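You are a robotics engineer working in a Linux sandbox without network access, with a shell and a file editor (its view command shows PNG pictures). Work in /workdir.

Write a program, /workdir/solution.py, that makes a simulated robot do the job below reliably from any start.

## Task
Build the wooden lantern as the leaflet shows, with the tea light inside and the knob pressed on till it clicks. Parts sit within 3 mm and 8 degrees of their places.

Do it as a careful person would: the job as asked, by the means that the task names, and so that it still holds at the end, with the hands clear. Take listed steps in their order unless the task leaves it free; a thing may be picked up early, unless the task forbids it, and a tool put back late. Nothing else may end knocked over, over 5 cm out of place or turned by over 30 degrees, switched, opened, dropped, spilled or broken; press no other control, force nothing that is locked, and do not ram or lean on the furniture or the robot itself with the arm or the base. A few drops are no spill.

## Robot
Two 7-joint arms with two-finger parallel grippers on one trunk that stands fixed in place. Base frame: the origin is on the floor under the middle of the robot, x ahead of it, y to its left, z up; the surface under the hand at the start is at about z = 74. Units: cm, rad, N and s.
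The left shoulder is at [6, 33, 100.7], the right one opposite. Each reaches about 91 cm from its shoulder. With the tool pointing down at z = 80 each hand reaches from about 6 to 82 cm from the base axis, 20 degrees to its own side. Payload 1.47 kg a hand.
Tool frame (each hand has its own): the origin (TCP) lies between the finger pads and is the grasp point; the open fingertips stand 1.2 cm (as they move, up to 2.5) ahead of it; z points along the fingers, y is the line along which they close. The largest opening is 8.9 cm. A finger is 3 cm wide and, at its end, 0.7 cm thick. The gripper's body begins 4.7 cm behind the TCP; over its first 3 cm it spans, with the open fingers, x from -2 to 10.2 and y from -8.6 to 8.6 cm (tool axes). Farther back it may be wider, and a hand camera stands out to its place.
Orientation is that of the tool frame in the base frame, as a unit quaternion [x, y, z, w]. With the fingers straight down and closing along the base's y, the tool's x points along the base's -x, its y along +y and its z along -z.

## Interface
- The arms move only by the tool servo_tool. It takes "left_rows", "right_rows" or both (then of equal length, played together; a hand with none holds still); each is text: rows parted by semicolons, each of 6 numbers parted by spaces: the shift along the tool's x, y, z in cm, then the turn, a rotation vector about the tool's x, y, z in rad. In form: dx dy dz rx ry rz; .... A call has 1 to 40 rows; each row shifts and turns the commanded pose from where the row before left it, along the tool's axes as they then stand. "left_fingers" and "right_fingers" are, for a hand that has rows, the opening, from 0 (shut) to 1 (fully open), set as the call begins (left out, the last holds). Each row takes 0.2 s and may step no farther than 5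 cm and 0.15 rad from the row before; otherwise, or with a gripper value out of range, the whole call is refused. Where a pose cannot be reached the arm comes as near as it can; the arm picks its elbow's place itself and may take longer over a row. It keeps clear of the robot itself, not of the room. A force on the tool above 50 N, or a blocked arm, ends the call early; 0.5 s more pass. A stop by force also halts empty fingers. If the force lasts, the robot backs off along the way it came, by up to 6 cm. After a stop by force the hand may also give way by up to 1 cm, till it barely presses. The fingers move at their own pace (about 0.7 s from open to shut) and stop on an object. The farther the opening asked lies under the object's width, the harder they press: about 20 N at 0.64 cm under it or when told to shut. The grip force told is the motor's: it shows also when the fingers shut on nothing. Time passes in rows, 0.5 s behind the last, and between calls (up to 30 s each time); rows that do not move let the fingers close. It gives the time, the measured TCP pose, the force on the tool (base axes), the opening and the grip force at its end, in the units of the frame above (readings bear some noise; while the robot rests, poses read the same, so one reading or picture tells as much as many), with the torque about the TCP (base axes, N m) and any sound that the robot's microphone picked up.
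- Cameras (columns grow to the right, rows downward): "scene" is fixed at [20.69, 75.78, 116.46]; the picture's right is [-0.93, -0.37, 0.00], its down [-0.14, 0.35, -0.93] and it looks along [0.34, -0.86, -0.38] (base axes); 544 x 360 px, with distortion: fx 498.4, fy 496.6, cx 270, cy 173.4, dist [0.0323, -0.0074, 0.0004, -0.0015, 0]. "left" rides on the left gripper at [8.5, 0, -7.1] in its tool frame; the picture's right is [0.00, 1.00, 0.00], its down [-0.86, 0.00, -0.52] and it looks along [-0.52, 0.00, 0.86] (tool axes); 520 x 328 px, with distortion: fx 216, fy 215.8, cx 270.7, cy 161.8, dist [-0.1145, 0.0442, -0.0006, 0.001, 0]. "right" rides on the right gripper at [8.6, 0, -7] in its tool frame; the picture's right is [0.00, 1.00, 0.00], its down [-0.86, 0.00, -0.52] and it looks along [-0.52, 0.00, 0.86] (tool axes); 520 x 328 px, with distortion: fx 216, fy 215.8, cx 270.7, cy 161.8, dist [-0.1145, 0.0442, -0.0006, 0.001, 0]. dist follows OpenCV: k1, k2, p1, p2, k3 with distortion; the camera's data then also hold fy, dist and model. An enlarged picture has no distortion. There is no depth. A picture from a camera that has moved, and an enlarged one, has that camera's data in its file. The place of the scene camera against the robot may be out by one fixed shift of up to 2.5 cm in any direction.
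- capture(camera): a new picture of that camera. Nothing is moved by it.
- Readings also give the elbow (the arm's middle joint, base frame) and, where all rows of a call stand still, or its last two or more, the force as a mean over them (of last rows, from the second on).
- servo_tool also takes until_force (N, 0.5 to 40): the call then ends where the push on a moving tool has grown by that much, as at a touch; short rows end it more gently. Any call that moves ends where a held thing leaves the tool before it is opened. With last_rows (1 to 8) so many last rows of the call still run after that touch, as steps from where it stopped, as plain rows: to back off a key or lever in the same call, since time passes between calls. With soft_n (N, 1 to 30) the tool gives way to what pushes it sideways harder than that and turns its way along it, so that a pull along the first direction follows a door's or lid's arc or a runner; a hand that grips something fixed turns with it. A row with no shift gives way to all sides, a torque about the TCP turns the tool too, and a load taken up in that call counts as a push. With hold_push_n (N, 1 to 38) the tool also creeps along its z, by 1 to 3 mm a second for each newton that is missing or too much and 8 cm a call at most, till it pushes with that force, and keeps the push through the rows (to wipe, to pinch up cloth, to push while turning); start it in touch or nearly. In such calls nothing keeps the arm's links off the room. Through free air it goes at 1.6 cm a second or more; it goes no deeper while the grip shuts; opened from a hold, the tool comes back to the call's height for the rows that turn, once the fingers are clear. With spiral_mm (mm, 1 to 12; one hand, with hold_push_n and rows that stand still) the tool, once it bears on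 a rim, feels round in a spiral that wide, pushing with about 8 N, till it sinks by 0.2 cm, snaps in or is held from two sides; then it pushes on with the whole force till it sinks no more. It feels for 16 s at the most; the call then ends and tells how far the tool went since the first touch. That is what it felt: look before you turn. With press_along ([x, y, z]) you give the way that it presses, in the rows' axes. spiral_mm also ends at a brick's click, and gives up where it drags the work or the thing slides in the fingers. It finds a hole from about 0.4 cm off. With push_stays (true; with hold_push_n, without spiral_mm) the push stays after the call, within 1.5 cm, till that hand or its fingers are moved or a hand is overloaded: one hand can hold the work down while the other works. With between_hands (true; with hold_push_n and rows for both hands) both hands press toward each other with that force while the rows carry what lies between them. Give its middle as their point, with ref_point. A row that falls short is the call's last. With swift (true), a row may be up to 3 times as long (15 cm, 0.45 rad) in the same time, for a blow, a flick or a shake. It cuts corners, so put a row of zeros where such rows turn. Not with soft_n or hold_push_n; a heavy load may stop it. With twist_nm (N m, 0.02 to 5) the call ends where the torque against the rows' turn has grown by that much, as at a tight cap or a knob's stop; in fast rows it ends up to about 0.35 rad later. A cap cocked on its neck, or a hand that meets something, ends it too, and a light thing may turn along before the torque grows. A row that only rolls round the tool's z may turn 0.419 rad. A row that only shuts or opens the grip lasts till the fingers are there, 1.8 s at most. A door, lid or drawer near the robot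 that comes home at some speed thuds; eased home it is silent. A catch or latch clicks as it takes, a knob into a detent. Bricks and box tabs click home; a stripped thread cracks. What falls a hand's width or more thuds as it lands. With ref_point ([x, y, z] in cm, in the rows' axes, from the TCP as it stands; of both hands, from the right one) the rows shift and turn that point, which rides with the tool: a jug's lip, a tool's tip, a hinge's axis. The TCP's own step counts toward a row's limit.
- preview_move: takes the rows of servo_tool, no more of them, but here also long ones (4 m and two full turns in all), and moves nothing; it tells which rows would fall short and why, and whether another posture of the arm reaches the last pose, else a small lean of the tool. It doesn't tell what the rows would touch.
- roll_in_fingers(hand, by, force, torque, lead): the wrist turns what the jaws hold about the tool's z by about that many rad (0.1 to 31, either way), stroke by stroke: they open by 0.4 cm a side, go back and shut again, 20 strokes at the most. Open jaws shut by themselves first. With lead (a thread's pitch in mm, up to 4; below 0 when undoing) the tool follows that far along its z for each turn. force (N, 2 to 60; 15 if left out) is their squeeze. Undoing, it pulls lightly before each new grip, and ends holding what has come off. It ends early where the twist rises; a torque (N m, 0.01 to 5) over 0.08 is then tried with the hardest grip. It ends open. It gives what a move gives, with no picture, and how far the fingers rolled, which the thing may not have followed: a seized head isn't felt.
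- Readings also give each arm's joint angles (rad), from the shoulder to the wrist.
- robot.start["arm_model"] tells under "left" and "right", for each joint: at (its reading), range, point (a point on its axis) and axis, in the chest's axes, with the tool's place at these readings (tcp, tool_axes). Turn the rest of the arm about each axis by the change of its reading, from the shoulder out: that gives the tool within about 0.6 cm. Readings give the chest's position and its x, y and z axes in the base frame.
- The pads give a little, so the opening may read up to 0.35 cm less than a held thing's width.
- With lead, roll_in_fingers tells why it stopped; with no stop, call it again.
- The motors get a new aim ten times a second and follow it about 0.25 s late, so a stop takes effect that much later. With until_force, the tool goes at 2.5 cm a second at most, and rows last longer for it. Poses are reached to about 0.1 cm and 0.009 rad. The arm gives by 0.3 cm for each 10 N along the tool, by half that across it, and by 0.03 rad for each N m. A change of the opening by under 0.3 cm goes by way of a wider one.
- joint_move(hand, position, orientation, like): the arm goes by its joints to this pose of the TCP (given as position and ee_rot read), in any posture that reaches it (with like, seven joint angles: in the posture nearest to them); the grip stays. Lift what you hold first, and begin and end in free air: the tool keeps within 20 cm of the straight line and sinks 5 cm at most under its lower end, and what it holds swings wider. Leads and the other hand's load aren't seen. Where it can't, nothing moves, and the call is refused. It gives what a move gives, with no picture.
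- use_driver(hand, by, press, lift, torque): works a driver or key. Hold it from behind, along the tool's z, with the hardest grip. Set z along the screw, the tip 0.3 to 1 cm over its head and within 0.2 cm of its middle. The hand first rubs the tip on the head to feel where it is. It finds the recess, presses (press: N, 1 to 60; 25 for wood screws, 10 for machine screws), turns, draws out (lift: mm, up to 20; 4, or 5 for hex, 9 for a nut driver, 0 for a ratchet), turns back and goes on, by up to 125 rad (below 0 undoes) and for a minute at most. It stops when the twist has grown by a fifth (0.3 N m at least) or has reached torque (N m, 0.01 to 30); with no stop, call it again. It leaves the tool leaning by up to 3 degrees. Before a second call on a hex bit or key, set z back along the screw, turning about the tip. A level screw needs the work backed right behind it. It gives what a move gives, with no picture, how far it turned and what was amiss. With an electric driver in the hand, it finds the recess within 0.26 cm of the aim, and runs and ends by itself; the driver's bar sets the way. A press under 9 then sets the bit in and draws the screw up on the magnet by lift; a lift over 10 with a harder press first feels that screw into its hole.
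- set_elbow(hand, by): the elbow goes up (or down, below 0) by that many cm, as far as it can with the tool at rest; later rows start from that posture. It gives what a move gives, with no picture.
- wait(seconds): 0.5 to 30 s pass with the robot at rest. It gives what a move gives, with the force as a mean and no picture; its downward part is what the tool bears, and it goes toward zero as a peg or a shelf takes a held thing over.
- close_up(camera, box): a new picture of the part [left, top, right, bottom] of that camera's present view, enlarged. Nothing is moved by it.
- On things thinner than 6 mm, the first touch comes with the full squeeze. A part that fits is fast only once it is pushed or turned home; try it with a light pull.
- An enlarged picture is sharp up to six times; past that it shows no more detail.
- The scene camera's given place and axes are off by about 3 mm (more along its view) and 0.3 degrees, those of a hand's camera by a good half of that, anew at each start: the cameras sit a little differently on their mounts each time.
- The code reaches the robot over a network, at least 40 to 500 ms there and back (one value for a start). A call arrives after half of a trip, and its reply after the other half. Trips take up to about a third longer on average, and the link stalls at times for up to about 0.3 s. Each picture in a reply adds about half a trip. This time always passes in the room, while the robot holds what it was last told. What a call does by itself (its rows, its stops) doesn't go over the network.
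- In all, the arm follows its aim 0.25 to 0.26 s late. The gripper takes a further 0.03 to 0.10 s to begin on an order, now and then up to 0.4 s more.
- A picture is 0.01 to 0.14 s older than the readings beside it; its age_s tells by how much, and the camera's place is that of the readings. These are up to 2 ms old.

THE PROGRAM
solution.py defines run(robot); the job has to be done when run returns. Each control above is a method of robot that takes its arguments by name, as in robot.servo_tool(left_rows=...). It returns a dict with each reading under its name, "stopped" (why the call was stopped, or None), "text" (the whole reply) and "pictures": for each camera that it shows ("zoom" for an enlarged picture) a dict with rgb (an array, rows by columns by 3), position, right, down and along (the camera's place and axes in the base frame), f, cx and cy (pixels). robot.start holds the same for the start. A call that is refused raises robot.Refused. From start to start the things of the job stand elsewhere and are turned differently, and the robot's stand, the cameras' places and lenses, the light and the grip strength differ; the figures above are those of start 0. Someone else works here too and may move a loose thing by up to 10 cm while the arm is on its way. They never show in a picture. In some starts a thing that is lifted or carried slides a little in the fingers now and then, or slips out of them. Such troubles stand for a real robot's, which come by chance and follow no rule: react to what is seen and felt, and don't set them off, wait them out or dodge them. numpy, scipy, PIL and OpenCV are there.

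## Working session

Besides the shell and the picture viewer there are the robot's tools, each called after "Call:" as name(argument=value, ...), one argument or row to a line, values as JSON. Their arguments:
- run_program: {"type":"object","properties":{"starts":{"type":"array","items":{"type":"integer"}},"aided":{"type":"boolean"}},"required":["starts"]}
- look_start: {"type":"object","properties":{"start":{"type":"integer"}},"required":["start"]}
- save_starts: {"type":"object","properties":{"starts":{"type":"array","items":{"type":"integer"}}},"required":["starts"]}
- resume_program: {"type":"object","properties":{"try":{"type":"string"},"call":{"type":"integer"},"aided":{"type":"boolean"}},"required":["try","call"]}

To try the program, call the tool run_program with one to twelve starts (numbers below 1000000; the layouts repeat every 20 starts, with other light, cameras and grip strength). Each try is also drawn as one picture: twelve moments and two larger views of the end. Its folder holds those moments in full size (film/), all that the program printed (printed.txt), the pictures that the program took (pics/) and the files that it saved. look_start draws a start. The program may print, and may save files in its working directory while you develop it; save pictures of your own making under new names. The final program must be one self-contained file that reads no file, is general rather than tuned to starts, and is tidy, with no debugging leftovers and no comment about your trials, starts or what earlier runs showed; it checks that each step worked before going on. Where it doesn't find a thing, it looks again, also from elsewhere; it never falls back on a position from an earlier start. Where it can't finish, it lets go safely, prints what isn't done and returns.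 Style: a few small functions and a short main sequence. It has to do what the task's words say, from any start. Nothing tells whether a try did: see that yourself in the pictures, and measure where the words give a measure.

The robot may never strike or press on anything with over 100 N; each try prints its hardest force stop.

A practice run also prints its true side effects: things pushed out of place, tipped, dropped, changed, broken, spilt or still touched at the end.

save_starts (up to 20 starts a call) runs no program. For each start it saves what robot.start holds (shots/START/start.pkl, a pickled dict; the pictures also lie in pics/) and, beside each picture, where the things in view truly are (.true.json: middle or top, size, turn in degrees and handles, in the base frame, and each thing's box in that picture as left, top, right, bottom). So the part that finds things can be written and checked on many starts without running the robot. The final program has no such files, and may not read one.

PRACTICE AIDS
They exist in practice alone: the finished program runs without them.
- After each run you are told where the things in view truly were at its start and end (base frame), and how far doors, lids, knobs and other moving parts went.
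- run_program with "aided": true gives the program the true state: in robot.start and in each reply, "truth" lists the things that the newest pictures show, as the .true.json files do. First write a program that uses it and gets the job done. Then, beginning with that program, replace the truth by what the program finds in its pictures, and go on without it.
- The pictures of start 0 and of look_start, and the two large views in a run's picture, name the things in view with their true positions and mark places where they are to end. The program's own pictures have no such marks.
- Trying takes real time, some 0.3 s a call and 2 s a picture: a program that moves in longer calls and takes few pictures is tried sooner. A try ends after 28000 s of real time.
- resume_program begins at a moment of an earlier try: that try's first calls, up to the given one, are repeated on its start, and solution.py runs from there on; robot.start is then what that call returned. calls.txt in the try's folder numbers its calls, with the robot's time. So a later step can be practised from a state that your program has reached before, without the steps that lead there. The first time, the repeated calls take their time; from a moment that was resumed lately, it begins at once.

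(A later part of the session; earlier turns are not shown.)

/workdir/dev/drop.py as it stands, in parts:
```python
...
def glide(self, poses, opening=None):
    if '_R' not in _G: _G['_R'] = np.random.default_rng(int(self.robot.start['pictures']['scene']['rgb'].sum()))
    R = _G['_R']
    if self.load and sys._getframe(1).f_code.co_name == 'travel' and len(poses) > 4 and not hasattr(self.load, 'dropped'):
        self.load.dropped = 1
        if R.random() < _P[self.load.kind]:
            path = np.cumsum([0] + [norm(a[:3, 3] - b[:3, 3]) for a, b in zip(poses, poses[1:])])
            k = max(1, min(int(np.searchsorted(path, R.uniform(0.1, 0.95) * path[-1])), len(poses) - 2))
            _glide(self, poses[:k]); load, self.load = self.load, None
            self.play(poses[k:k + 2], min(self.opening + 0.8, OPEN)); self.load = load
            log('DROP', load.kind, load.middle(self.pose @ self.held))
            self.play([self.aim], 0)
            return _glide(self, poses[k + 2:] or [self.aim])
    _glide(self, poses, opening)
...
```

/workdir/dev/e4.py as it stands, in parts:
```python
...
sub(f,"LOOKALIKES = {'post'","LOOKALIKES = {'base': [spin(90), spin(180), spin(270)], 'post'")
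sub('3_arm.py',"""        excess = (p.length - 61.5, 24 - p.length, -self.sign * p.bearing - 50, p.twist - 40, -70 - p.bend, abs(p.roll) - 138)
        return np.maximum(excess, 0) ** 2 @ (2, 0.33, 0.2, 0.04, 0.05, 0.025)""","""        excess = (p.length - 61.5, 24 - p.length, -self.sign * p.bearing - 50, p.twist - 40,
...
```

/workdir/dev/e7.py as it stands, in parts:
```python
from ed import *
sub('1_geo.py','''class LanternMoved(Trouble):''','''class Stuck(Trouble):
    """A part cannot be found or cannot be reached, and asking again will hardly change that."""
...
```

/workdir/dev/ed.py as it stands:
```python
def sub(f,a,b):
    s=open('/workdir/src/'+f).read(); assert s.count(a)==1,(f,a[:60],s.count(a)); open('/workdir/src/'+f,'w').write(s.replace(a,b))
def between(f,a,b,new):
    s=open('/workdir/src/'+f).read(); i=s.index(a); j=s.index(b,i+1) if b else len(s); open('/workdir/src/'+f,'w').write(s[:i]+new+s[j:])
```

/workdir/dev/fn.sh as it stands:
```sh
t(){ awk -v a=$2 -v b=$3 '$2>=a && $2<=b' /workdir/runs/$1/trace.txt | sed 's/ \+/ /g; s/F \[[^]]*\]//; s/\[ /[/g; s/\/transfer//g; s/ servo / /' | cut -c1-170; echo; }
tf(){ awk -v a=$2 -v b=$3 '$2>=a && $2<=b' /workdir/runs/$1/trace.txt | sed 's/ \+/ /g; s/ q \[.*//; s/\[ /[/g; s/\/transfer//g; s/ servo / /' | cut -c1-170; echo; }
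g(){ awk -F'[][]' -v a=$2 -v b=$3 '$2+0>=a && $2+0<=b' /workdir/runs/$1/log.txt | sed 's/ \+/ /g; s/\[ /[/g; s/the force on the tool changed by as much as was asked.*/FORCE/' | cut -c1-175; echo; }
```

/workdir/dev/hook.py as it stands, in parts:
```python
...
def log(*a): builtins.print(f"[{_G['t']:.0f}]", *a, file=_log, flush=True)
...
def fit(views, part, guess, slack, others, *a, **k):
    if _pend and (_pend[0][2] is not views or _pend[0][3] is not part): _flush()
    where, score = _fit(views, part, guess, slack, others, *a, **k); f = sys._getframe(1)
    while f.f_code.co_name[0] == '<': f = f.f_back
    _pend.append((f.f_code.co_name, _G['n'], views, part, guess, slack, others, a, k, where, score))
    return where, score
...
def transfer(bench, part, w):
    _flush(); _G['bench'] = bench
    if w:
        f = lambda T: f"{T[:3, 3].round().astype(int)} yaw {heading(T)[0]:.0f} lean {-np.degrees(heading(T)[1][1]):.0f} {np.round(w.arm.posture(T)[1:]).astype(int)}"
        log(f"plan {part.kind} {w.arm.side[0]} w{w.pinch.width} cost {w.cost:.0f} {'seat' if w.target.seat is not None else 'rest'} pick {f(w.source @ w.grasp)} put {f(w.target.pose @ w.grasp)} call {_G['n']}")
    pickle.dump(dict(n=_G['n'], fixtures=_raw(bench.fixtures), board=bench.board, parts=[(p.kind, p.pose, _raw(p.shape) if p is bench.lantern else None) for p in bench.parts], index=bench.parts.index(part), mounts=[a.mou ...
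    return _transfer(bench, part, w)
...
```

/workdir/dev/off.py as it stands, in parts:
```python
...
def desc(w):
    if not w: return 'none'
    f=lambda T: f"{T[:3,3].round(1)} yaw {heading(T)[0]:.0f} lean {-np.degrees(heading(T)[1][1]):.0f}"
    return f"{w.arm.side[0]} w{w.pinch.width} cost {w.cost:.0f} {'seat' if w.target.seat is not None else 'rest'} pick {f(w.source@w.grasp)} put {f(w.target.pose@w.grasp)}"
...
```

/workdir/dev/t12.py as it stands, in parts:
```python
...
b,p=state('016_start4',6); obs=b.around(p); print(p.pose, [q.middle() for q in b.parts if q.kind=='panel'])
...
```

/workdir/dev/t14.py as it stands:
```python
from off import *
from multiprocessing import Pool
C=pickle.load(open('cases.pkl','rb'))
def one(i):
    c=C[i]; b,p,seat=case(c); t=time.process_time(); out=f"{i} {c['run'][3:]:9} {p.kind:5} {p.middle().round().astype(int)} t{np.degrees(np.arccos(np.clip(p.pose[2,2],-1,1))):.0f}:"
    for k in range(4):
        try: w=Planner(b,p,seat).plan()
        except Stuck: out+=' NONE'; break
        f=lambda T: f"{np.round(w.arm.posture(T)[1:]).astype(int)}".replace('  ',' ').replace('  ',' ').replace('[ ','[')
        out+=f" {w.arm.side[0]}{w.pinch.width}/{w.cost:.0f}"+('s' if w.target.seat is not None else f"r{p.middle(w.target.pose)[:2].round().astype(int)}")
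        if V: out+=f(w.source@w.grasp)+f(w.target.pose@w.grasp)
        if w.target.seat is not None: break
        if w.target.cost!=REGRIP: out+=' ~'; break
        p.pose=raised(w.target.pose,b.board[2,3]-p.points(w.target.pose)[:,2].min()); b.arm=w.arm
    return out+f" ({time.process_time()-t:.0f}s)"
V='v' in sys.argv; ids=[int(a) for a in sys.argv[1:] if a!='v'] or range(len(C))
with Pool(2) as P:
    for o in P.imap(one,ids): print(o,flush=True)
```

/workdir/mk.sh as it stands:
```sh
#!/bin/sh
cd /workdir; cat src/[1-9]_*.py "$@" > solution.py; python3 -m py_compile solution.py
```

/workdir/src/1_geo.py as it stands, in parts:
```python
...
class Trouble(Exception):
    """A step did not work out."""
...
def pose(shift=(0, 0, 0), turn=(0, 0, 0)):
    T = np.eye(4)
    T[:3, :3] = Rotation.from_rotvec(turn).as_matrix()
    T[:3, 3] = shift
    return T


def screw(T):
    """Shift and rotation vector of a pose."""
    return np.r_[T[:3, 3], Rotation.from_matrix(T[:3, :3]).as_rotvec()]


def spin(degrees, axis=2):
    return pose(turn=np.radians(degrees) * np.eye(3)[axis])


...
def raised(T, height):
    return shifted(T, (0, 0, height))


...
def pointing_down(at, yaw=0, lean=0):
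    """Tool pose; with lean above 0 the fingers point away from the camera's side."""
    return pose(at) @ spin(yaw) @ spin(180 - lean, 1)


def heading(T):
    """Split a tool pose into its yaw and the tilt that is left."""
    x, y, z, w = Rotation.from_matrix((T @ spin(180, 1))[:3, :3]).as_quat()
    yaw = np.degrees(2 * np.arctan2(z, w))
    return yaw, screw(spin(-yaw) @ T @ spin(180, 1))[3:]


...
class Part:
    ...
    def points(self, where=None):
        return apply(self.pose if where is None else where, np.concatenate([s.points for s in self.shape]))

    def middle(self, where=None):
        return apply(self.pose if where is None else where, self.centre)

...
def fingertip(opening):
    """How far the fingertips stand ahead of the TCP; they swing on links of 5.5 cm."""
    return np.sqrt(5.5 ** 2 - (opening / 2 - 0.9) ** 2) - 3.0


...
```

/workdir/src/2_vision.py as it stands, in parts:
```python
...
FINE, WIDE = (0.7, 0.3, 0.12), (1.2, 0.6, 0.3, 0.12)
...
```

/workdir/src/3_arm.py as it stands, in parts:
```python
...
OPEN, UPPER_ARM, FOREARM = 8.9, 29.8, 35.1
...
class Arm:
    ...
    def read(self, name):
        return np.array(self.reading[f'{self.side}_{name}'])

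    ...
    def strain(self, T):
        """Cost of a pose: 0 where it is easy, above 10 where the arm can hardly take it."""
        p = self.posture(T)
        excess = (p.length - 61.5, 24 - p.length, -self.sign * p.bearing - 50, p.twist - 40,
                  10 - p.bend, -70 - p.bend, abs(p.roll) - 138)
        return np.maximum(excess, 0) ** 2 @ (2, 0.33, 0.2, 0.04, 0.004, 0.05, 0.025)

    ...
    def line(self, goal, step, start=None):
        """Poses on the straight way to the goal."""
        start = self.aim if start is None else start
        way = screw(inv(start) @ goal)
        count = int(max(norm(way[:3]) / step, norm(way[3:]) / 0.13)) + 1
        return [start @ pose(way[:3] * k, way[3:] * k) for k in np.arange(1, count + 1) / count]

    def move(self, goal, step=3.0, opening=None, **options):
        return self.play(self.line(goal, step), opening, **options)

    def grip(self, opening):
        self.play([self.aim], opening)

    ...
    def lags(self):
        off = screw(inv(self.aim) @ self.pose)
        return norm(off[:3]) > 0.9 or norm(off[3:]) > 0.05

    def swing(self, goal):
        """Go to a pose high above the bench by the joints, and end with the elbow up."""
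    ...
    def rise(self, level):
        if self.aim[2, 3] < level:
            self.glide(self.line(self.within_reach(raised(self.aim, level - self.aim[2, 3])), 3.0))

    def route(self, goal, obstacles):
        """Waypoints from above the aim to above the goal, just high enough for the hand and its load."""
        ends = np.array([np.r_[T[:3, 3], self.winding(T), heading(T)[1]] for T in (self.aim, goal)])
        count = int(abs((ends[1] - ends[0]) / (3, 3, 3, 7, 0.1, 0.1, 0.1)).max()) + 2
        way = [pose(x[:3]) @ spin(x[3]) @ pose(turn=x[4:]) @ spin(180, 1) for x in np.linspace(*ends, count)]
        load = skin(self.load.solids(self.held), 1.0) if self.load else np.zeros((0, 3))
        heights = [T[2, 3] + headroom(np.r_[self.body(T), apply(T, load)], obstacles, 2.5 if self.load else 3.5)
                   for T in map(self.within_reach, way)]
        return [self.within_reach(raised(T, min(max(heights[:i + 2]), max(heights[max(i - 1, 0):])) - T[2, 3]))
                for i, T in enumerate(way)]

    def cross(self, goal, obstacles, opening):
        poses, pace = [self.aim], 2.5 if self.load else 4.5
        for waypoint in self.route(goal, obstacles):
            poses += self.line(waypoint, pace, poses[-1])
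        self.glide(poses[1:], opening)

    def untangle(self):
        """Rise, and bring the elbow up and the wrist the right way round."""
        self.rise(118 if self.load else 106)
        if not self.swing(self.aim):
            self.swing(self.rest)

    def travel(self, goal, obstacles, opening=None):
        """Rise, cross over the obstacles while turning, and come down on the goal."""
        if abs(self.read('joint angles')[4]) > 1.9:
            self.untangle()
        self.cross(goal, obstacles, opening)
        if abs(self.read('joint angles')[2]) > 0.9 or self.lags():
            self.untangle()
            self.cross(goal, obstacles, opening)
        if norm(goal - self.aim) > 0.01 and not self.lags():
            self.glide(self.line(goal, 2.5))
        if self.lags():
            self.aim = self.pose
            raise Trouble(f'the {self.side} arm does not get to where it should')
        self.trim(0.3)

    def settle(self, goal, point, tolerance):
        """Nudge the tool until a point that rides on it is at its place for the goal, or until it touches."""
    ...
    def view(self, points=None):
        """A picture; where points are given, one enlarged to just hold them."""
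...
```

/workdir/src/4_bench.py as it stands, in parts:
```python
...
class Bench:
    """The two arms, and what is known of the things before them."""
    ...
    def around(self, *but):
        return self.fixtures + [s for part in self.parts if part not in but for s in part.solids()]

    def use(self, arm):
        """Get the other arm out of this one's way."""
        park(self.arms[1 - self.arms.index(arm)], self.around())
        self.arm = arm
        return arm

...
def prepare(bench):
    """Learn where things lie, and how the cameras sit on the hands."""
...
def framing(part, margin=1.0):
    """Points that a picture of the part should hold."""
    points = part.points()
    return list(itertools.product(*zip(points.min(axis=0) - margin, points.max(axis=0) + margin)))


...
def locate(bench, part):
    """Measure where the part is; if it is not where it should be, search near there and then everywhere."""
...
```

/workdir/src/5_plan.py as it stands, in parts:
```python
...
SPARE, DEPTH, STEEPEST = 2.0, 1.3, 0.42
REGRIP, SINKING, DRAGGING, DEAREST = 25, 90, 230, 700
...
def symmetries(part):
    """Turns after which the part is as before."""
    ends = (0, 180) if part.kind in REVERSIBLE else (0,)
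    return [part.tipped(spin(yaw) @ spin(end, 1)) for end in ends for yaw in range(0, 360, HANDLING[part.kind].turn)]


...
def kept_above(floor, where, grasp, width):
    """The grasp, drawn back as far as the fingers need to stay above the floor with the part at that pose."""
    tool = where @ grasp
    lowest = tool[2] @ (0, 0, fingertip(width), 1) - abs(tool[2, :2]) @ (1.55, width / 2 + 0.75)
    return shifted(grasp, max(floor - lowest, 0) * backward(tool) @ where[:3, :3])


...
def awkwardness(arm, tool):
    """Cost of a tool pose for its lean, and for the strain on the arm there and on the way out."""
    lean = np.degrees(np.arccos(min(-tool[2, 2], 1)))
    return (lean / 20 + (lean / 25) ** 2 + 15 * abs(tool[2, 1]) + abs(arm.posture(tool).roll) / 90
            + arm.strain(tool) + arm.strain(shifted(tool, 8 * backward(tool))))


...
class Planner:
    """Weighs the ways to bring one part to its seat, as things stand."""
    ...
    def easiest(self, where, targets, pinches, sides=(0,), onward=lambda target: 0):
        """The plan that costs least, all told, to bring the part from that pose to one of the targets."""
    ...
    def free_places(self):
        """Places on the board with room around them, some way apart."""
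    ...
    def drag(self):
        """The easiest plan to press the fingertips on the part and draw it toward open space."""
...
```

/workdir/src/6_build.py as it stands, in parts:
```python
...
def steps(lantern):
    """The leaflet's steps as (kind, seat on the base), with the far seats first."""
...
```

```bash
cd /workdir/dev && . ./fn.sh; tf 018_start25 629 636; tf 018_start25 672 686;  tf 018_start25 760 775; cat > e8.py <<'EOF'
from ed import *
f='1_geo.py'
sub(f,'''    """Split a tool pose into its yaw and the tilt that is left."""''','''    """Split a tool pose into a yaw and the tilt that follows it."""''')
sub(f,"return yaw, screw(spin(-yaw) @ T @ spin(180, 1))[3:]","return yaw, screw(T @ spin(180, 1) @ spin(-yaw))[3:]")
f='3_arm.py'
sub(f,"way = [pose(x[:3]) @ spin(x[3]) @ pose(turn=x[4:]) @ spin(180, 1) for x in np.linspace(*ends, count)]","way = [pose(x[:3], x[4:]) @ pointing_down((0, 0, 0), x[3]) for x in np.linspace(*ends, count)]")
sub(f,"""        excess = (p.length - 61.5, 24 - p.length, -self.sign * p.bearing - 50, p.twist - 40,
                  10 - p.bend, -70 - p.bend, abs(p.roll) - 138)
        return np.maximum(excess, 0) ** 2 @ (2, 0.33, 0.2, 0.04, 0.004, 0.05, 0.025)""","""        excess = (p.length - 61.5, 24 - p.length, -self.sign * p.bearing - 50, p.twist - 45, 12 - p.bend, abs(p.roll) - 138)
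        return np.maximum(excess, 0) ** 2 @ (2, 0.33, 0.2, 0.03, 0.1, 0.025)""")
between(f,"    def cross(self","        if norm(goal - self.aim) > 0.01",'''    def cross(self, goal, obstacles, opening):
        """Follow the route. Where the wrist turns over on it, go back the same way, as nothing else undoes that."""
        poses, pace = [self.aim], 2.5 if self.load else 4.5
        for waypoint in self.route(goal, obstacles):
            poses += self.line(waypoint, pace, poses[-1])
        self.glide(poses[1:], opening)
        if abs(self.read('joint angles')[4]) > 2.3:
            self.glide(poses[-2::-1])
            raise Trouble(f'the {self.side} wrist cannot turn that way')

    def travel(self, goal, obstacles, opening=None):
        """Rise, cross over the obstacles while turning, and come down on the goal."""
        self.cross(goal, obstacles, opening)
        if abs(self.read('joint angles')[2]) > 1.1 or self.lags():
            self.rise(112 if self.load else 106)
            self.swing(self.aim)
            self.cross(goal, obstacles, opening)
''')
s=open('hook.py').read()
s=s.replace("lean {-np.degrees(heading(T)[1][1]):.0f}","lean {-np.degrees((spin(-heading(T)[0])[:3, :3] @ heading(T)[1])[1]):.0f}")
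open('hook.py','w').write(s)
s=open('off.py').read()
s=s.replace("lean {-np.degrees(heading(T)[1][1]):.0f}","lean {-np.degrees((spin(-heading(T)[0])[:3, :3] @ heading(T)[1])[1]):.0f}")
open('off.py','w').write(s)
s=open('drop.py').read()
s=s.replace("co_name == 'travel'","co_name == 'cross'")
open('drop.py','w').write(s)
EOF
python3 e8.py; time python3 t14.py 2 4 8 10 13 14 17 18 19 21 27 29 31 35 41 44 46 48 v 2>&1 | cut -c1-200
```

```text
333 629.0 l travel/take [48.93, -21.17, 79.87] F [-0.8, 0.4, 0.7] w 8.85 0.1
335 631.2 l take [48.78, -21.26, 77.25] F [-0.5, -0.5, 0.0] w 8.85 0.1
336 632.0 l settle/take [48.79, -21.25, 77.28] F [0.6, 0.0, 0.1] w 8.85 0.1
337 633.5 l grip/take [48.96, -21.31, 77.7] F [1.6, -0.2, 5.4] w 6.07 3.1
338 635.0 l grip/let_go [48.93, -21.28, 77.7] F [-0.1, 0.6, 0.4] w 7.29 0.0

347 672.0 r cross/travel/take [49.66, -19.59, 87.82] F [-0.2, -0.1, -0.4] w 8.89 0.0
348 673.4 r travel/take [49.7, -19.57, 79.84] F [0.8, 0.6, 0.3] w 8.89 0.0
350 675.6 r take [49.54, -19.59, 77.23] F [0.2, -0.5, 0.0] w 8.89 0.1
351 676.4 r settle/take [49.54, -19.59, 77.23] F [-0.1, -0.2, 0.8] w 8.89 0.1
352 677.3 r settle/take [49.54, -19.59, 77.23] F [-0.7, 0.9, -0.2] w 8.89 0.0
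353 678.1 r settle/take [49.49, -19.69, 77.23] F [-0.8, -0.1, -0.6] w 8.89 0.0
354 679.0 r settle/take [49.62, -19.73, 77.24] F [0.2, 0.0, 0.1] w 8.89 0.1
355 680.3 r grip/take [49.69, -19.61, 77.37] F [0.8, 0.4, 2.2] w 7.21 27.8
356 682.3 r lift/seat_load [49.65, -19.65, 79.21] F [0.4, -0.6, 0.2] w 7.21 28.0
357 684.3 r cross/travel/enter [49.13, -17.32, 86.56] F [0.7, -0.1, 3.1] w 6.0 0.2
358 685.4 r grip/let_go [49.08, -17.19, 86.34] F [1.1, -0.3, 0.9] w 7.21 0.1

383 762.0 l take [49.2, -19.88, 77.2] F [-0.1, -0.1, -0.4] w 8.9 0.1
384 762.8 l settle/take [49.19, -19.89, 77.23] F [0.4, 0.0, -0.8] w 8.9 0.0
385 763.7 l settle/take [49.19, -19.89, 77.23] F [0.2, -0.5, -0.5] w 8.9 0.0
386 764.5 l settle/take [49.21, -19.79, 77.19] F [-1.0, -0.4, -0.3] w 8.9 0.0
387 765.6 l grip/take [49.23, -19.87, 77.38] F [0.3, 1.3, 2.9] w 7.24 27.8
388 767.7 l lift/seat_load [49.24, -19.88, 79.17] F [-0.1, -0.5, -0.4] w 7.24 27.6
389 772.9 l cross/travel/enter [44.52, 0.31, 99.63] F [-0.7, 0.1, -0.6] w 7.24 27.7
390 773.8 l travel/enter/seat_load [44.54, 0.36, 97.8] F [-0.3, -0.4, 0.3] w 7.24 27.8

2 _start4   panel [46 21 81] t27: l7.3/135r[36 22][25 -22 19 7 -153][25 -2 55 47 -144] l7.3/52s[28 19 46 59 -158][37 -38 42 23 -113] (24s)
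4 _start8   post  [53 19 76] t101: l1.8/25s[52 9 37 80 -150][51 -48 48 34 -93] (1s)
8 _start20  post  [51  8 78] t90: r1.8/290r[ 49 -28][55 47 6 55 -114][35 2 9 30 99] r1.8/17s[40 -18 39 59 145][36 25 53 42 -69] (14s)
10 _start20  panel [40 -7 75] t90: r7.3/99s[43 61 34 64 -147][41 47 52 32 99] (8s)
13 _start20  panel [49 14 79] t75: l0/271r[44 17][29 -20 38 16 129][23 -16 43 17 134] ~ (6s)
14 _start20  panel [53 16 76] t78: r7.3/125r[ 49 -28][62 46 3 74 27][40 2 15 52 -33] r7.3/50s[55 -11 20 93 156][41 25 39 41 -80] (12s)
17 _start21  post  [53 35 76] t99: l1.8/23s[55 28 33 90 -146][41 -36 45 21 -127] (1s)
18 _start21  post  [51 33 76] t104: l1.8/50r[41 -9][42 12 20 46 48][54 -49 0 57 4] r1.8/22s[48 9 32 77 151][45 40 40 25 107] (11s)
19 _start21  post  [56 20 77] t92: l1.8/70r[41 -9][44 -11 2 39 89][51 -49 0 44 4] r1.8/20s[46 12 30 70 148][40 15 48 48 -61] (9s)
21 _start21  panel [57  6 79] t31: r7.3/69s[56 41 19 57 -96][46 23 54 50 110] (7s)
27 _start23  post  [75 21 75] t90: l1.8/48s[63 3 24 72 70][40 -13 64 58 -127] (13s)
29 _start23  panel [47 16 76] t106: r7.3/127r[ 59 -14][56 51 5 56 133][51 23 18 57 -128] r7.3/39s[48 -2 50 61 136][42 36 38 24 111] (10s)
31 _start23  roof  [ 59 -20  77] t138: l1.35/218r[ 51 -32][52 -54 58 32 -40][58 -45 43 42 6] ~ (0s)
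35 _start24  panel [38 10 75] t90: l7.3/77s[34 -54 32 44 -44][38 -18 66 55 -113] (11s)
41 _start26  panel [78  0 75] t94: l7.3/158r[52 -2][59 -18 40 34 -70][49 -37 0 49 -8] ~ (2s)
44 _start26  knob  [ 54 -29  76] t180: r2.48/144r[ 62 -38][55 4 2 81 -4][54 17 46 77 -140] r2.48/43r[ 52 -28][57 -26 40 86 139][53 5 2 79 -4] r2.48/4s[33 8 14 13 -42][59 24 5 68 56] (15s)
46 _start27  panel [50 -1 78] t50: r7.3/82s[47 37 1 43 45][53 41 29 94 -142] (7s)
48 _start27  panel [56  1 76] t81: r7.3/81r[ 43 -28][52 31 11 43 48][29 7 0 25 -97] r7.3/40s[35 -21 39 58 150][58 46 23 98 38] (7s)
real	1m23.514s
user	2m39.132s
sys	0m0.137s
```

```bash
cd /workdir/dev && cat > exp1.py <<'EOF'


def _exp(robot):
    b = Bench(robot); prepare(b); p = min((q for q in b.parts if q.kind == 'panel'), key=lambda q: q.pose[0, 3]); locate(b, p)
    seat = steps(b.lantern)[5][1]; P = Planner(b, p, seat)
    place = min(P.free_places(), key=lambda T: norm(T[:2, 3] - (50, -25)))
    P.free_places = lambda: [place]
    w = P.easiest(p.pose, [r for r in P.rests() if r.cost > REGRIP], P.handling.pinches[:1]); transfer(b, p, w); locate(b, p)
    w = Planner(b, p, seat).drag(); log('drag to', p.middle(w.target.pose), 'from', p.middle()); transfer(b, p, w); locate(b, p)
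    P = Planner(b, p, seat); P.free_places = lambda: [place]
    rests = [r for r in P.rests() if r.cost == REGRIP and abs(r.pose[1, 2]) > 0.9]
    w = P.easiest(p.pose, rests, P.handling.pinches[7:]); transfer(b, p, w); locate(b, p)
    arm = b.use(b.arms[0])
    for rep, (lean, dz) in itertools.product(range(2), itertools.product((45, 25, 0), (0.12, 0, -0.12, -0.25))):
        best = None
        for T in symmetries(p):
            for l in (90 - lean, lean - 90):
                g = pose((0, 0, 7.4)) @ spin(90) @ pointing_down((0, 0, 0), 0, l) @ pose((0, 0, DEPTH - fingertip(7.3)))
                S = p.pose @ T
                if (S @ g)[2, 2] < -0.3:
                    g = kept_above(p.points()[:, 2].min(), S, g, 7.3); c = awkwardness(arm, S @ g)
                    if not best or c < best[0]: best = (c, S, g)
        c, S, g = best; goal = raised(S @ g, dz); p.pose = S
        try:
            arm.travel(raised(goal, 3), b.around(p), OPEN); arm.move(goal, 0.5, until_force=5); arm.settle(goal, (0, 0, 0), (0.08, 0.08, 0.06))
            z0 = arm.pose[2, 3]; arm.grip(6.0); w0 = arm.opening; F = arm.read('wrist_force')[2]; z1 = arm.pose[2, 3]
            arm.move(raised(goal, 3), 0.4); arm.move(raised(goal, 10), 2.5); arm.move(raised(goal, 3), 2.5); arm.view()
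            t = min([t for t in _G['truth'] if 'panel' in t['name']], key=lambda t: norm(t['centre'] - p.middle()))
            log(f'TRIAL lean {lean} dz {dz} cost {c:.0f} z {z0 - (S @ g)[2, 3]:.2f} rise {z1 - z0:.2f} F {F} w {w0} -> {arm.opening} off {t["centre"] - p.middle()} tilt {t["tilt"]}')
            arm.move(raised(goal, 0.3), 0.4, until_force=4); arm.grip(OPEN); arm.move(raised(goal, 8), 2)
        except Trouble as e: log('TRIAL trouble', e)
        where, score = fit([arm.view(framing(p))], p, p.pose, (0.5, 0.5, 0.01, 0.002, 0.002, 0.1), b.around(p), spans=WIDE)
        if score > 0.7: p.pose = where
        else: locate(b, p)
_run = _exp
EOF
cd ..; ./mk.sh dev/hook.py dev/exp1.py
```

```text
(no output)
```

Call:
run_program(
  starts=[20,27],
  aided=true,
)

```text
start 20: the program ran to its end; ended at 677 s after 452 calls; force stops 0; side effects: none; picture: runs/019_start20/film.png
truly, at the start (base frame, cm): battery tea light middle [35.0, 17.1, 76.8], turned 10.0 degrees; lantern post middle [42.5, 33.0, 81.3], turned -90.0 degrees; lantern post middle [47.5, 33.0, 81.3], turned -90.0 degrees; lantern post middle [52.5, 33.0, 81.3], turned -90.0 degrees; lantern post middle [57.5, 33.0, 81.3], turned -90.0 degrees; lantern panel middle [44.0, 21.0, 80.1], turned -90.0 degrees; lantern panel middle [48.0, 21.0, 80.1], turned -90.0 degrees; lantern panel middle [52.0, 21.0, 80.1], turned -90.0 degrees; lantern panel middle [56.0, 21.0, 80.1], turned -90.0 degrees; lantern frame middle [53.5, -12.5, 75.5], turned -86.0 degrees; lantern roof middle [35.5, -22.9, 78.0], turned 57.0 degrees; lantern knob middle [62.7, 1.5, 75.3], turned -126.0 degrees; lantern base middle [50.0, 3.5, 75.8], turned -90.0 degrees; lantern project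 board middle [46.0, 3.5, 75.1], turned -90.0 degrees; blue sock middle [69.9, 49.5, 74.4], its own corners (two of the hem, then the upper outer ends) [[55.8, 53.2, 74.5], [69.1, 42.9, 74.5], [85.1, 50.2, 74.6], [82.4, 55.2, 74.7]], the middle of its top edge [67.1, 50.0, 74.1], 100% lying open; lantern leaflet middle [79.7, 4.5, 87.3], turned -89.0 degrees
truly, at the end (base frame, cm): battery tea light middle [35.0, 17.1, 76.8], turned 10.0 degrees; lantern post middle [42.5, 33.0, 81.3], turned -90.0 degrees; lantern post middle [47.5, 33.0, 81.3], turned -90.0 degrees; lantern post middle [52.5, 33.0, 81.3], turned -90.0 degrees; lantern post middle [57.5, 33.0, 81.3], turned -90.0 degrees; lantern panel middle [52.9, -25.6, 75.1], turned -178.0 degrees; lantern panel middle [48.0, 21.0, 80.1], turned -90.0 degrees; lantern panel middle [52.0, 21.0, 80.1], turned -90.0 degrees; lantern panel middle [56.0, 21.0, 80.1], turned -90.0 degrees; lantern frame middle [53.5, -12.5, 75.5], turned -86.0 degrees; lantern roof middle [35.5, -22.9, 78.0], turned 57.0 degrees; lantern knob middle [62.7, 1.5, 75.3], turned -126.0 degrees; tea towel middle [70.7, -45.0, 76.1], its own corners [[82.0, -36.1, 75.4], [81.7, -44.7, 75.0], [61.1, -54.3, 74.1], [73.8, -40.9, 78.6]], 21% lying open; lantern base middle [50.0, 3.5, 75.8], turned -90.0 degrees; lantern project board middle [46.0, 3.5, 75.1], turned -90.0 degrees; lantern leaflet middle [79.7, 4.5, 87.3], turned -89.0 degrees

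start 27: the program ran to its end; ended at 228 s after 107 calls; force stops 0; side effects: none; picture: runs/019_start27/film.png
truly, at the start (base frame, cm): battery tea light middle [43.9, -23.5, 76.8], turned -131.0 degrees; lantern post middle [42.5, 18.0, 81.3], turned -90.0 degrees; lantern post middle [47.5, 18.0, 81.3], turned -90.0 degrees; lantern post middle [52.5, 18.0, 81.3], turned -90.0 degrees; lantern post middle [57.5, 18.0, 81.3], turned -90.0 degrees; lantern panel middle [44.0, 6.0, 80.1], turned -90.0 degrees; lantern panel middle [48.0, 6.0, 80.1], turned -90.0 degrees; lantern panel middle [52.0, 6.0, 80.1], turned -90.0 degrees; lantern panel middle [56.0, 6.0, 80.1], turned -90.0 degrees; lantern frame middle [56.2, -31.6, 75.5], turned 85.0 degrees; lantern roof middle [45.6, -52.3, 77.1], turned 146.0 degrees; lantern knob middle [64.8, -45.1, 75.3], turned -151.0 degrees; lantern base middle [50.0, -11.5, 75.8], turned -90.0 degrees; lantern project board middle [46.0, -11.5, 75.1], turned -90.0 degrees; lantern leaflet middle [76.5, -2.4, 87.3], turned -83.0 degrees
truly, at the end (base frame, cm): battery tea light middle [43.8, -22.0, 76.8], turned -133.0 degrees; lantern post middle [42.5, 18.0, 81.3], turned -90.0 degrees; lantern post middle [47.5, 18.0, 81.3], turned -90.0 degrees; lantern post middle [52.5, 18.0, 81.3], turned -90.0 degrees; lantern post middle [57.5, 18.0, 81.3], turned -90.0 degrees; lantern panel middle [44.0, -32.3, 75.1], turned -176.0 degrees; lantern panel middle [48.0, 6.0, 80.1], turned -90.0 degrees; lantern panel middle [52.0, 6.0, 80.1], turned -90.0 degrees; lantern panel middle [56.0, 6.0, 80.1], turned -90.0 degrees; lantern frame middle [56.2, -31.6, 75.5], turned 85.0 degrees; lantern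 roof middle [45.6, -52.3, 77.1], turned 146.0 degrees; lantern knob middle [64.8, -45.1, 75.3], turned -151.0 degrees; lantern base middle [50.0, -11.5, 75.8], turned -90.0 degrees; lantern project board middle [46.0, -11.5, 75.1], turned -90.0 degrees; tea towel middle [70.7, -60.0, 76.1], its own corners [[82.1, -51.1, 75.4], [81.8, -59.7, 75.0], [61.1, -69.2, 74.1], [73.8, -55.9, 78.6]], 21% lying open; lantern leaflet middle [76.5, -2.4, 87.3], turned -83.0 degrees
ch, part, w)
  File "solution.py", line 1309, in transfer
    arm, source = bench.use(way.arm), way.source
                            ^^^^^^^
AttributeError: 'NoneType' object has no attribute 'arm'
```

```bash
cd /workdir; . dev/fn.sh; grep -E "TRIAL|plan |drag|identify .* near|stop|SOUND" runs/019_start20/log.txt | sed 's/ \+/ /g; s/\[ /[/g' | cut -c1-170; g 019_start27 90 230
```

```text
[99] plan panel l w0.4 cost 136 rest pick [44 21 85] yaw 90 lean 7 [35 -21 7 46 -63] put [52 -24 83] yaw 177 lean 6 [57 -43 44 43 3] call 50
[154] identify panel near [52.01 -27.61 79.26] s=0.84 at [52.37 -25.57 75.09] z [-0.01 1. -0.02] err [0.07 0.03 -0.01] tyaw 0.0 ttilt 90 cpu 2
[168] drag to [49.34 -30.86 75.12] from [52.34 -25.66 75.12]
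[168] plan panel r w0 cost 250 rest pick [52 -26 78] yaw 180 lean 0 [39 9 0 33 -9] put [49 -31 78] yaw 180 lean 0 [36 3 0 31 -3] call 83
[175] stop 86 drag/transfer/transfer [52.34, -25.72, 77.81] [0.6, -0.5, 0.6] stopped in row 12 (right hand): the force on the tool changed by as much as was asked; the co
[205] identify panel near [49.34 -30.86 75.12] s=0.86 at [50.62 -28.71 75.09] z [-0.01 1. -0.01] err [0.12 -0.01 -0.01] tyaw 1.0 ttilt 90 cpu 3
[219] plan panel r w7.3 cost 50 rest pick [51 -33 77] yaw 91 lean 8 [36 -2 11 27 -75] put [52 -24 78] yaw 270 lean 8 [40 14 8 36 68] call 107
[263] TRIAL lean 45 dz 0.12 cost 6 z 0.11 rise 0.01 F -0.1 w 7.24 -> 7.24 off [-0.05 0.39 2.9 ] tilt 90
[280] TRIAL lean 45 dz 0 cost 6 z 0.00 rise 0.04 F 0.9 w 7.22 -> 7.22 off [-0.06 0.1 2.91] tilt 90
[296] TRIAL lean 45 dz -0.12 cost 6 z -0.11 rise 0.15 F 3.8 w 7.25 -> 7.25 off [0. 0.19 2.93] tilt 90
[313] TRIAL lean 45 dz -0.25 cost 6 z -0.21 rise 0.27 F 6.0 w 7.22 -> 7.22 off [-0.14 0.21 2.74] tilt 90
[330] TRIAL lean 25 dz 0.12 cost 3 z 0.16 rise 0.00 F -0.7 w 7.23 -> 7.23 off [-0.1 0.1 2.95] tilt 90
[347] TRIAL lean 25 dz 0 cost 3 z -0.00 rise 0.14 F 2.5 w 7.25 -> 7.25 off [-0.14 -0.07 2.96] tilt 90
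[363] TRIAL lean 25 dz -0.12 cost 3 z -0.10 rise 0.23 F 5.0 w 7.23 -> 7.23 off [-0.1 0.09 2.77] tilt 90
[382] TRIAL lean 25 dz -0.25 cost 3 z -0.26 rise 0.38 F 5.5 w 7.27 -> 7.27 off [-0.01 0.2 2.67] tilt 90
[404] TRIAL lean 0 dz 0.12 cost 1 z 0.09 rise 0.05 F 0.6 w 7.29 -> 7.29 off [0.03 0.04 2.98] tilt 90
[420] TRIAL lean 0 dz 0 cost 1 z 0.02 rise 0.14 F 4.0 w 7.26 -> 7.26 off [0.09 -0. 2.88] tilt 90
[440] TRIAL lean 0 dz -0.12 cost 1 z -0.18 rise 0.31 F 6.7 w 7.25 -> 7.25 off [-0.14 0.09 2.88] tilt 90
[457] TRIAL lean 0 dz -0.25 cost 1 z -0.24 rise 0.38 F 8.7 w 7.28 -> 7.28 off [-0.02 0.03 2.68] tilt 90
[460] stop 284 _exp/run/<module> [52.34, -28.92, 76.72] [-0.2, 0.1, 1.2] stopped in row 7 (right hand): the force on the tool changed by as much as was asked; the command
[480] TRIAL lean 45 dz 0.12 cost 6 z 0.16 rise -0.01 F 0.6 w 7.23 -> 7.23 off [0.04 0.18 3.08] tilt 90
[496] TRIAL lean 45 dz 0 cost 6 z 0.03 rise 0.09 F 1.7 w 7.25 -> 7.25 off [-0.1 0.08 2.99] tilt 90
[515] TRIAL lean 45 dz -0.12 cost 6 z -0.10 rise 0.22 F 6.4 w 7.22 -> 7.22 off [0.07 0.23 2.9 ] tilt 90
[532] TRIAL lean 45 dz -0.25 cost 6 z -0.28 rise 0.40 F 9.0 w 7.25 -> 7.25 off [-0.08 -0.03 2.71] tilt 90
[549] TRIAL lean 25 dz 0.12 cost 3 z 0.15 rise 0.04 F 1.1 w 7.25 -> 7.25 off [-0.09 0.01 3.01] tilt 90
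[565] TRIAL lean 25 dz 0 cost 3 z 0.00 rise 0.16 F 4.2 w 7.23 -> 7.23 off [-0.09 -0.01 3.01] tilt 90
[584] TRIAL lean 25 dz -0.12 cost 3 z -0.11 rise 0.26 F 5.4 w 7.22 -> 7.22 off [0.11 0.1 2.81] tilt 90
[600] TRIAL lean 25 dz -0.25 cost 3 z -0.25 rise 0.40 F 9.0 w 7.24 -> 7.24 off [0.05 0.12 2.81] tilt 90
[621] TRIAL lean 0 dz 0.12 cost 1 z 0.07 rise 0.10 F 2.5 w 7.24 -> 7.24 off [0.01 -0.16 3.01] tilt 90
[639] TRIAL lean 0 dz 0 cost 1 z 0.04 rise 0.12 F 2.5 w 7.28 -> 7.28 off [-0.06 -0.01 2.91] tilt 90
[656] TRIAL lean 0 dz -0.12 cost 1 z -0.13 rise 0.31 F 6.3 w 7.27 -> 7.27 off [-0.05 0.26 2.9 ] tilt 90
[672] TRIAL lean 0 dz -0.25 cost 1 z -0.28 rise 0.44 F 8.8 w 7.28 -> 7.28 off [0. -0. 2.6] tilt 90
[98] calibrate right [50.02 -11.53 74.89] 0.87 [0.04 -0.16 -0.42 -0.15 0.13 -0.04]
[106] fit#2 call 51 examine panel r s=0.94 d=[0. -0.22 -0.05] [0.1 0.4 -0.1] at [43.99 5.97 79.99] tilt 0 err [-0.01 -0.03 -0.11] tyaw -90.0 ttilt 0
[106] plan panel r w0.4 cost 137 rest pick [44 6 85] yaw -90 lean -0 [48 46 0 50 45] put [45 -27 83] yaw 180 lean 0 [39 29 32 69 -55] call 51
[112] fit#3 call 54 take panel r s=0.98 d=[0.02 -0.07 -0. ] [0. -0. -0.] at [44.01 5.9 79.98] tilt 0 err [0.01 -0.1 -0.12] tyaw -90.0 ttilt 0
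[144] fit#4 call 69 examine panel r s=0.29 d=[0.3 0.63 -0.49] [-6.9 2.2 2.5] at [44.93 -29.74 78.79] tilt 52 err [0.23 -0.64 3.69] tyaw -176.0 ttilt 90
[160] fit#5 call 78 identify panel r s=0.94 d=[0.15 -0.04 -0.16] [-0.5 1.6 -178.4] at [44.64 -29.01 75.05] tilt 89 err [-0.06 0.09 -0.05] tyaw -176.0 ttilt 90 of 4 first 0.92
[160] identify panel near [44.63 -30.37 79.28] s=0.92 at [44.64 -29.01 75.06] z [-0.07 1. -0.02] err [-0.06 0.09 -0.04] tyaw -176.0 ttilt 90 cpu 3
[174] drag to [43.07 -34.93 75.13] from [44.63 -29.13 75.13]
[174] fit#6 call 83 examine panel r s=0.88 d=[-0.02 -0.12 0.07] [1.6 -1.9 -0.1] at [44.63 -29.13 75.13] tilt 90 err [-0.07 -0.03 0.03] tyaw -176.0 ttilt 90
[174] plan panel r w0 cost 250 rest pick [45 -29 78] yaw 180 lean 0 [31 6 0 28 -6] put [43 -35 78] yaw 180 lean 0 [30 -3 0 27 3] call 83
[182] stop 86 drag/transfer/transfer [44.68, -29.08, 77.84] [0.3, -0.3, 0.5] stopped in row 12 (right hand): FORCE
[197] fit#7 call 93 examine panel r s=0.42 d=[1.08 0.07 0. ] [-0.2 -0.5 0.6] at [44.15 -34.85 75.13] tilt 90 err [0.15 -2.55 0.03] tyaw -176.0 ttilt 90
[213] fit#8 call 102 identify panel r s=0.85 d=[-0.06 -0.05 -0.05] [3.3 3.1 179. ] at [44.02 -32.22 75.07] tilt 89 err [0.02 0.08 -0.03] tyaw -176.0 ttilt 90 of 6 first 0.84
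[213] identify panel near [43.07 -34.93 75.13] s=0.84 at [44.02 -32.22 75.07] z [-0.08 1. -0.02] err [0.02 0.08 -0.03] tyaw -176.0 ttilt 90 cpu 3
[228] fit#9 call 107 examine panel r s=0.84 d=[-0.05 -0.12 0.03] [2.2 -3.2 -0.2] at [43.97 -32.33 75.1 ] tilt 89 err [-0.03 -0.03 0. ] tyaw -176.0 ttilt 90
[228] Traceback (most recent call last):
[228] end real 148 cpu 15
```

```bash
cd /workdir; . dev/fn.sh; g 018_start25 595 735; g 017_start20 1500 1720 | grep -E "plan|take|PRINT|stop|identify panel near"
```

```text
[602] fit#53 call 329 examine panel r s=0.83 d=[-0.06 -0.22 -0.71] [2. 1.5 -0.8] at [47. -22.88 75.11] tilt 90 err [0.1 0.02 0.01] tyaw -46.0 ttilt 90
[602] plan panel l w7.3 cost 124 seat pick [49 -21 77] yaw 45 lean -45 [63 -38 35 77 -113] put [45 5 89] yaw -90 lean 45 [35 -22 50 44 68] call 329
[629] fit#54 call 334 take panel l s=1.00 d=[-0.11 -0.09 -0.03] [-0. -0. 0.2] at [46.89 -22.98 75.08] tilt 90 err [-0.01 -0.08 -0.02] tyaw -46.0 ttilt 90
[637] PRINT Trying again: the fingers did not close on the panel
[651] fit#55 call 346 examine panel r s=0.90 d=[-0.4 0.27 -0.01] [-0.3 -0.2 0.2] at [46.49 -22.71 75.07] tilt 90 err [0.09 -0.01 -0.03] tyaw -45.0 ttilt 90
[651] plan panel r w7.3 cost 153 seat pick [50 -20 77] yaw 46 lean -45 [56 24 10 93 -163] put [45 0 91] yaw 90 lean 45 [37 29 50 41 -76] call 346
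[673] fit#56 call 349 take panel r s=1.00 d=[-0.04 0.01 -0.01] [-0. 0. 0.1] at [46.46 -22.7 75.06] tilt 90 err [0.06 0. -0.04] tyaw -45.0 ttilt 90
[684] stop 357 cross/travel/enter [49.13, -17.32, 86.56] [0.7, -0.1, 3.1] stopped in row 7 (right hand): the held thing left the tool; the commanded pose is now the measured o
[687] PRINT Trying again: the panel slipped out of the fingers
[698] fit#57 call 363 examine panel r s=0.18 d=[0.19 0.87 -0.25] [-0.6 -12.4 -2.6] at [46.82 -19.37 83.32] tilt 71 err [0.12 2.83 8.22] tyaw -44.0 ttilt 90
[714] fit#58 call 372 identify panel r s=0.83 d=[-0.06 0.01 -0.32] [-2.2 -2.8 -0.6] at [46.69 -22.19 75.1 ] tilt 91 err [-0.01 0.01 -0. ] tyaw -44.0 ttilt 90 of 4 first 0.83
[714] identify panel near [46.63 -20.24 83.58] s=0.83 at [46.69 -22.19 75.1 ] z [0.7 0.71 -0.02] err [-0.01 0.01 -0. ] tyaw -44.0 ttilt 90 cpu 3
[730] fit#59 call 377 examine panel r s=0.78 d=[0.05 -0.08 0.02] [2.7 1.5 -0.1] at [46.74 -22.27 75.12] tilt 90 err [0.04 -0.07 0.02] tyaw -44.0 ttilt 90
[730] plan panel l w7.3 cost 126 seat pick [49 -20 77] yaw 226 lean 30 [62 -42 25 68 74] put [45 0 90] yaw -90 lean -60 [62 -56 25 118 145] call 377

[1511] identify panel near [37.39 -8.92 75.25] s=0.85 at [40.37 -7.91 75.05] z [-0.47 0.88 -0.01] err [0.07 -0.01 -0.05] tyaw 28.0 ttilt 90 cpu 2
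[1526] plan panel l w7.3 cost 97 rest pick [42 -11 77] yaw 118 lean 0 [49 -51 0 42 -11] put [40 -12 77] yaw 127 lean 0 [48 -53 0 41 0] call 757
[1540] fit#88 call 762 take panel l s=0.77 d=[-0.24 0.23 -0.07] [-0.1 -0. 0.1] at [40.09 -7.75 75.03] tilt 90 err [-0.21 0.15 -0.07] tyaw 28.0 ttilt 90
[1571] plan panel l w7.3 cost 93 rest pick [35 -6 77] yaw 127 lean -0 [41 -54 4 34 6] put [35 -5 77] yaw 127 lean 0 [41 -53 0 34 0] call 782
[1585] fit#90 call 787 take panel l s=0.60 d=[-0.15 -0.02 -0.05] [-0. -0. 0.1] at [37.42 -8.91 75.18] tilt 90 err [-0.08 -0.01 0.08] tyaw 37.0 ttilt 90
[1593] stop 794 grip/take/transfer [34.88, -6.19, 77.69] [-3.0, 0.0, 6.7] stopped in row 1 (left hand): the held thing left the tool; the commanded pose is now the measured on
[1596] PRINT Trying again: the fingers did not close on the panel
[1625] identify panel near [37.42 -8.91 75.18] s=0.97 at [40.53 -7.36 75.16] z [-0.57 0.82 0.01] err [0.13 0.04 0.06] tyaw 35.0 ttilt 90 cpu 2
[1638] plan panel l w7.3 cost 106 rest pick [42 -10 77] yaw 125 lean 8 [52 -50 1 53 -5] put [39 -11 78] yaw 127 lean 8 [51 -53 0 53 0] call 817
[1652] fit#94 call 822 take panel l s=0.96 d=[-0.13 0.02 -0.07] [-0. -0. 0.1] at [40.33 -7.39 75.02] tilt 90 err [-0.07 0.01 -0.08] tyaw 35.0 ttilt 90
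[1683] plan panel l w7.3 cost 94 rest pick [35 -6 77] yaw 127 lean 0 [41 -54 4 34 6] put [35 -5 77] yaw 127 lean 0 [41 -53 0 34 0] call 840
[1698] fit#96 call 845 take panel l s=0.60 d=[-0.15 -0.02 -0.05] [-0. -0. 0.1] at [37.42 -8.77 75.19] tilt 90 err [-0.08 -0.07 0.09] tyaw 37.0 ttilt 90
[1703] stop 848 grip/take/transfer [34.84, -6.16, 77.73] [0.7, 0.2, 1.3] stopped in row 1 (left hand): the force on the tool passed its limit at 50 N (the readings are from af
[1706] PRINT Trying again: the fingers did not close on the panel
```

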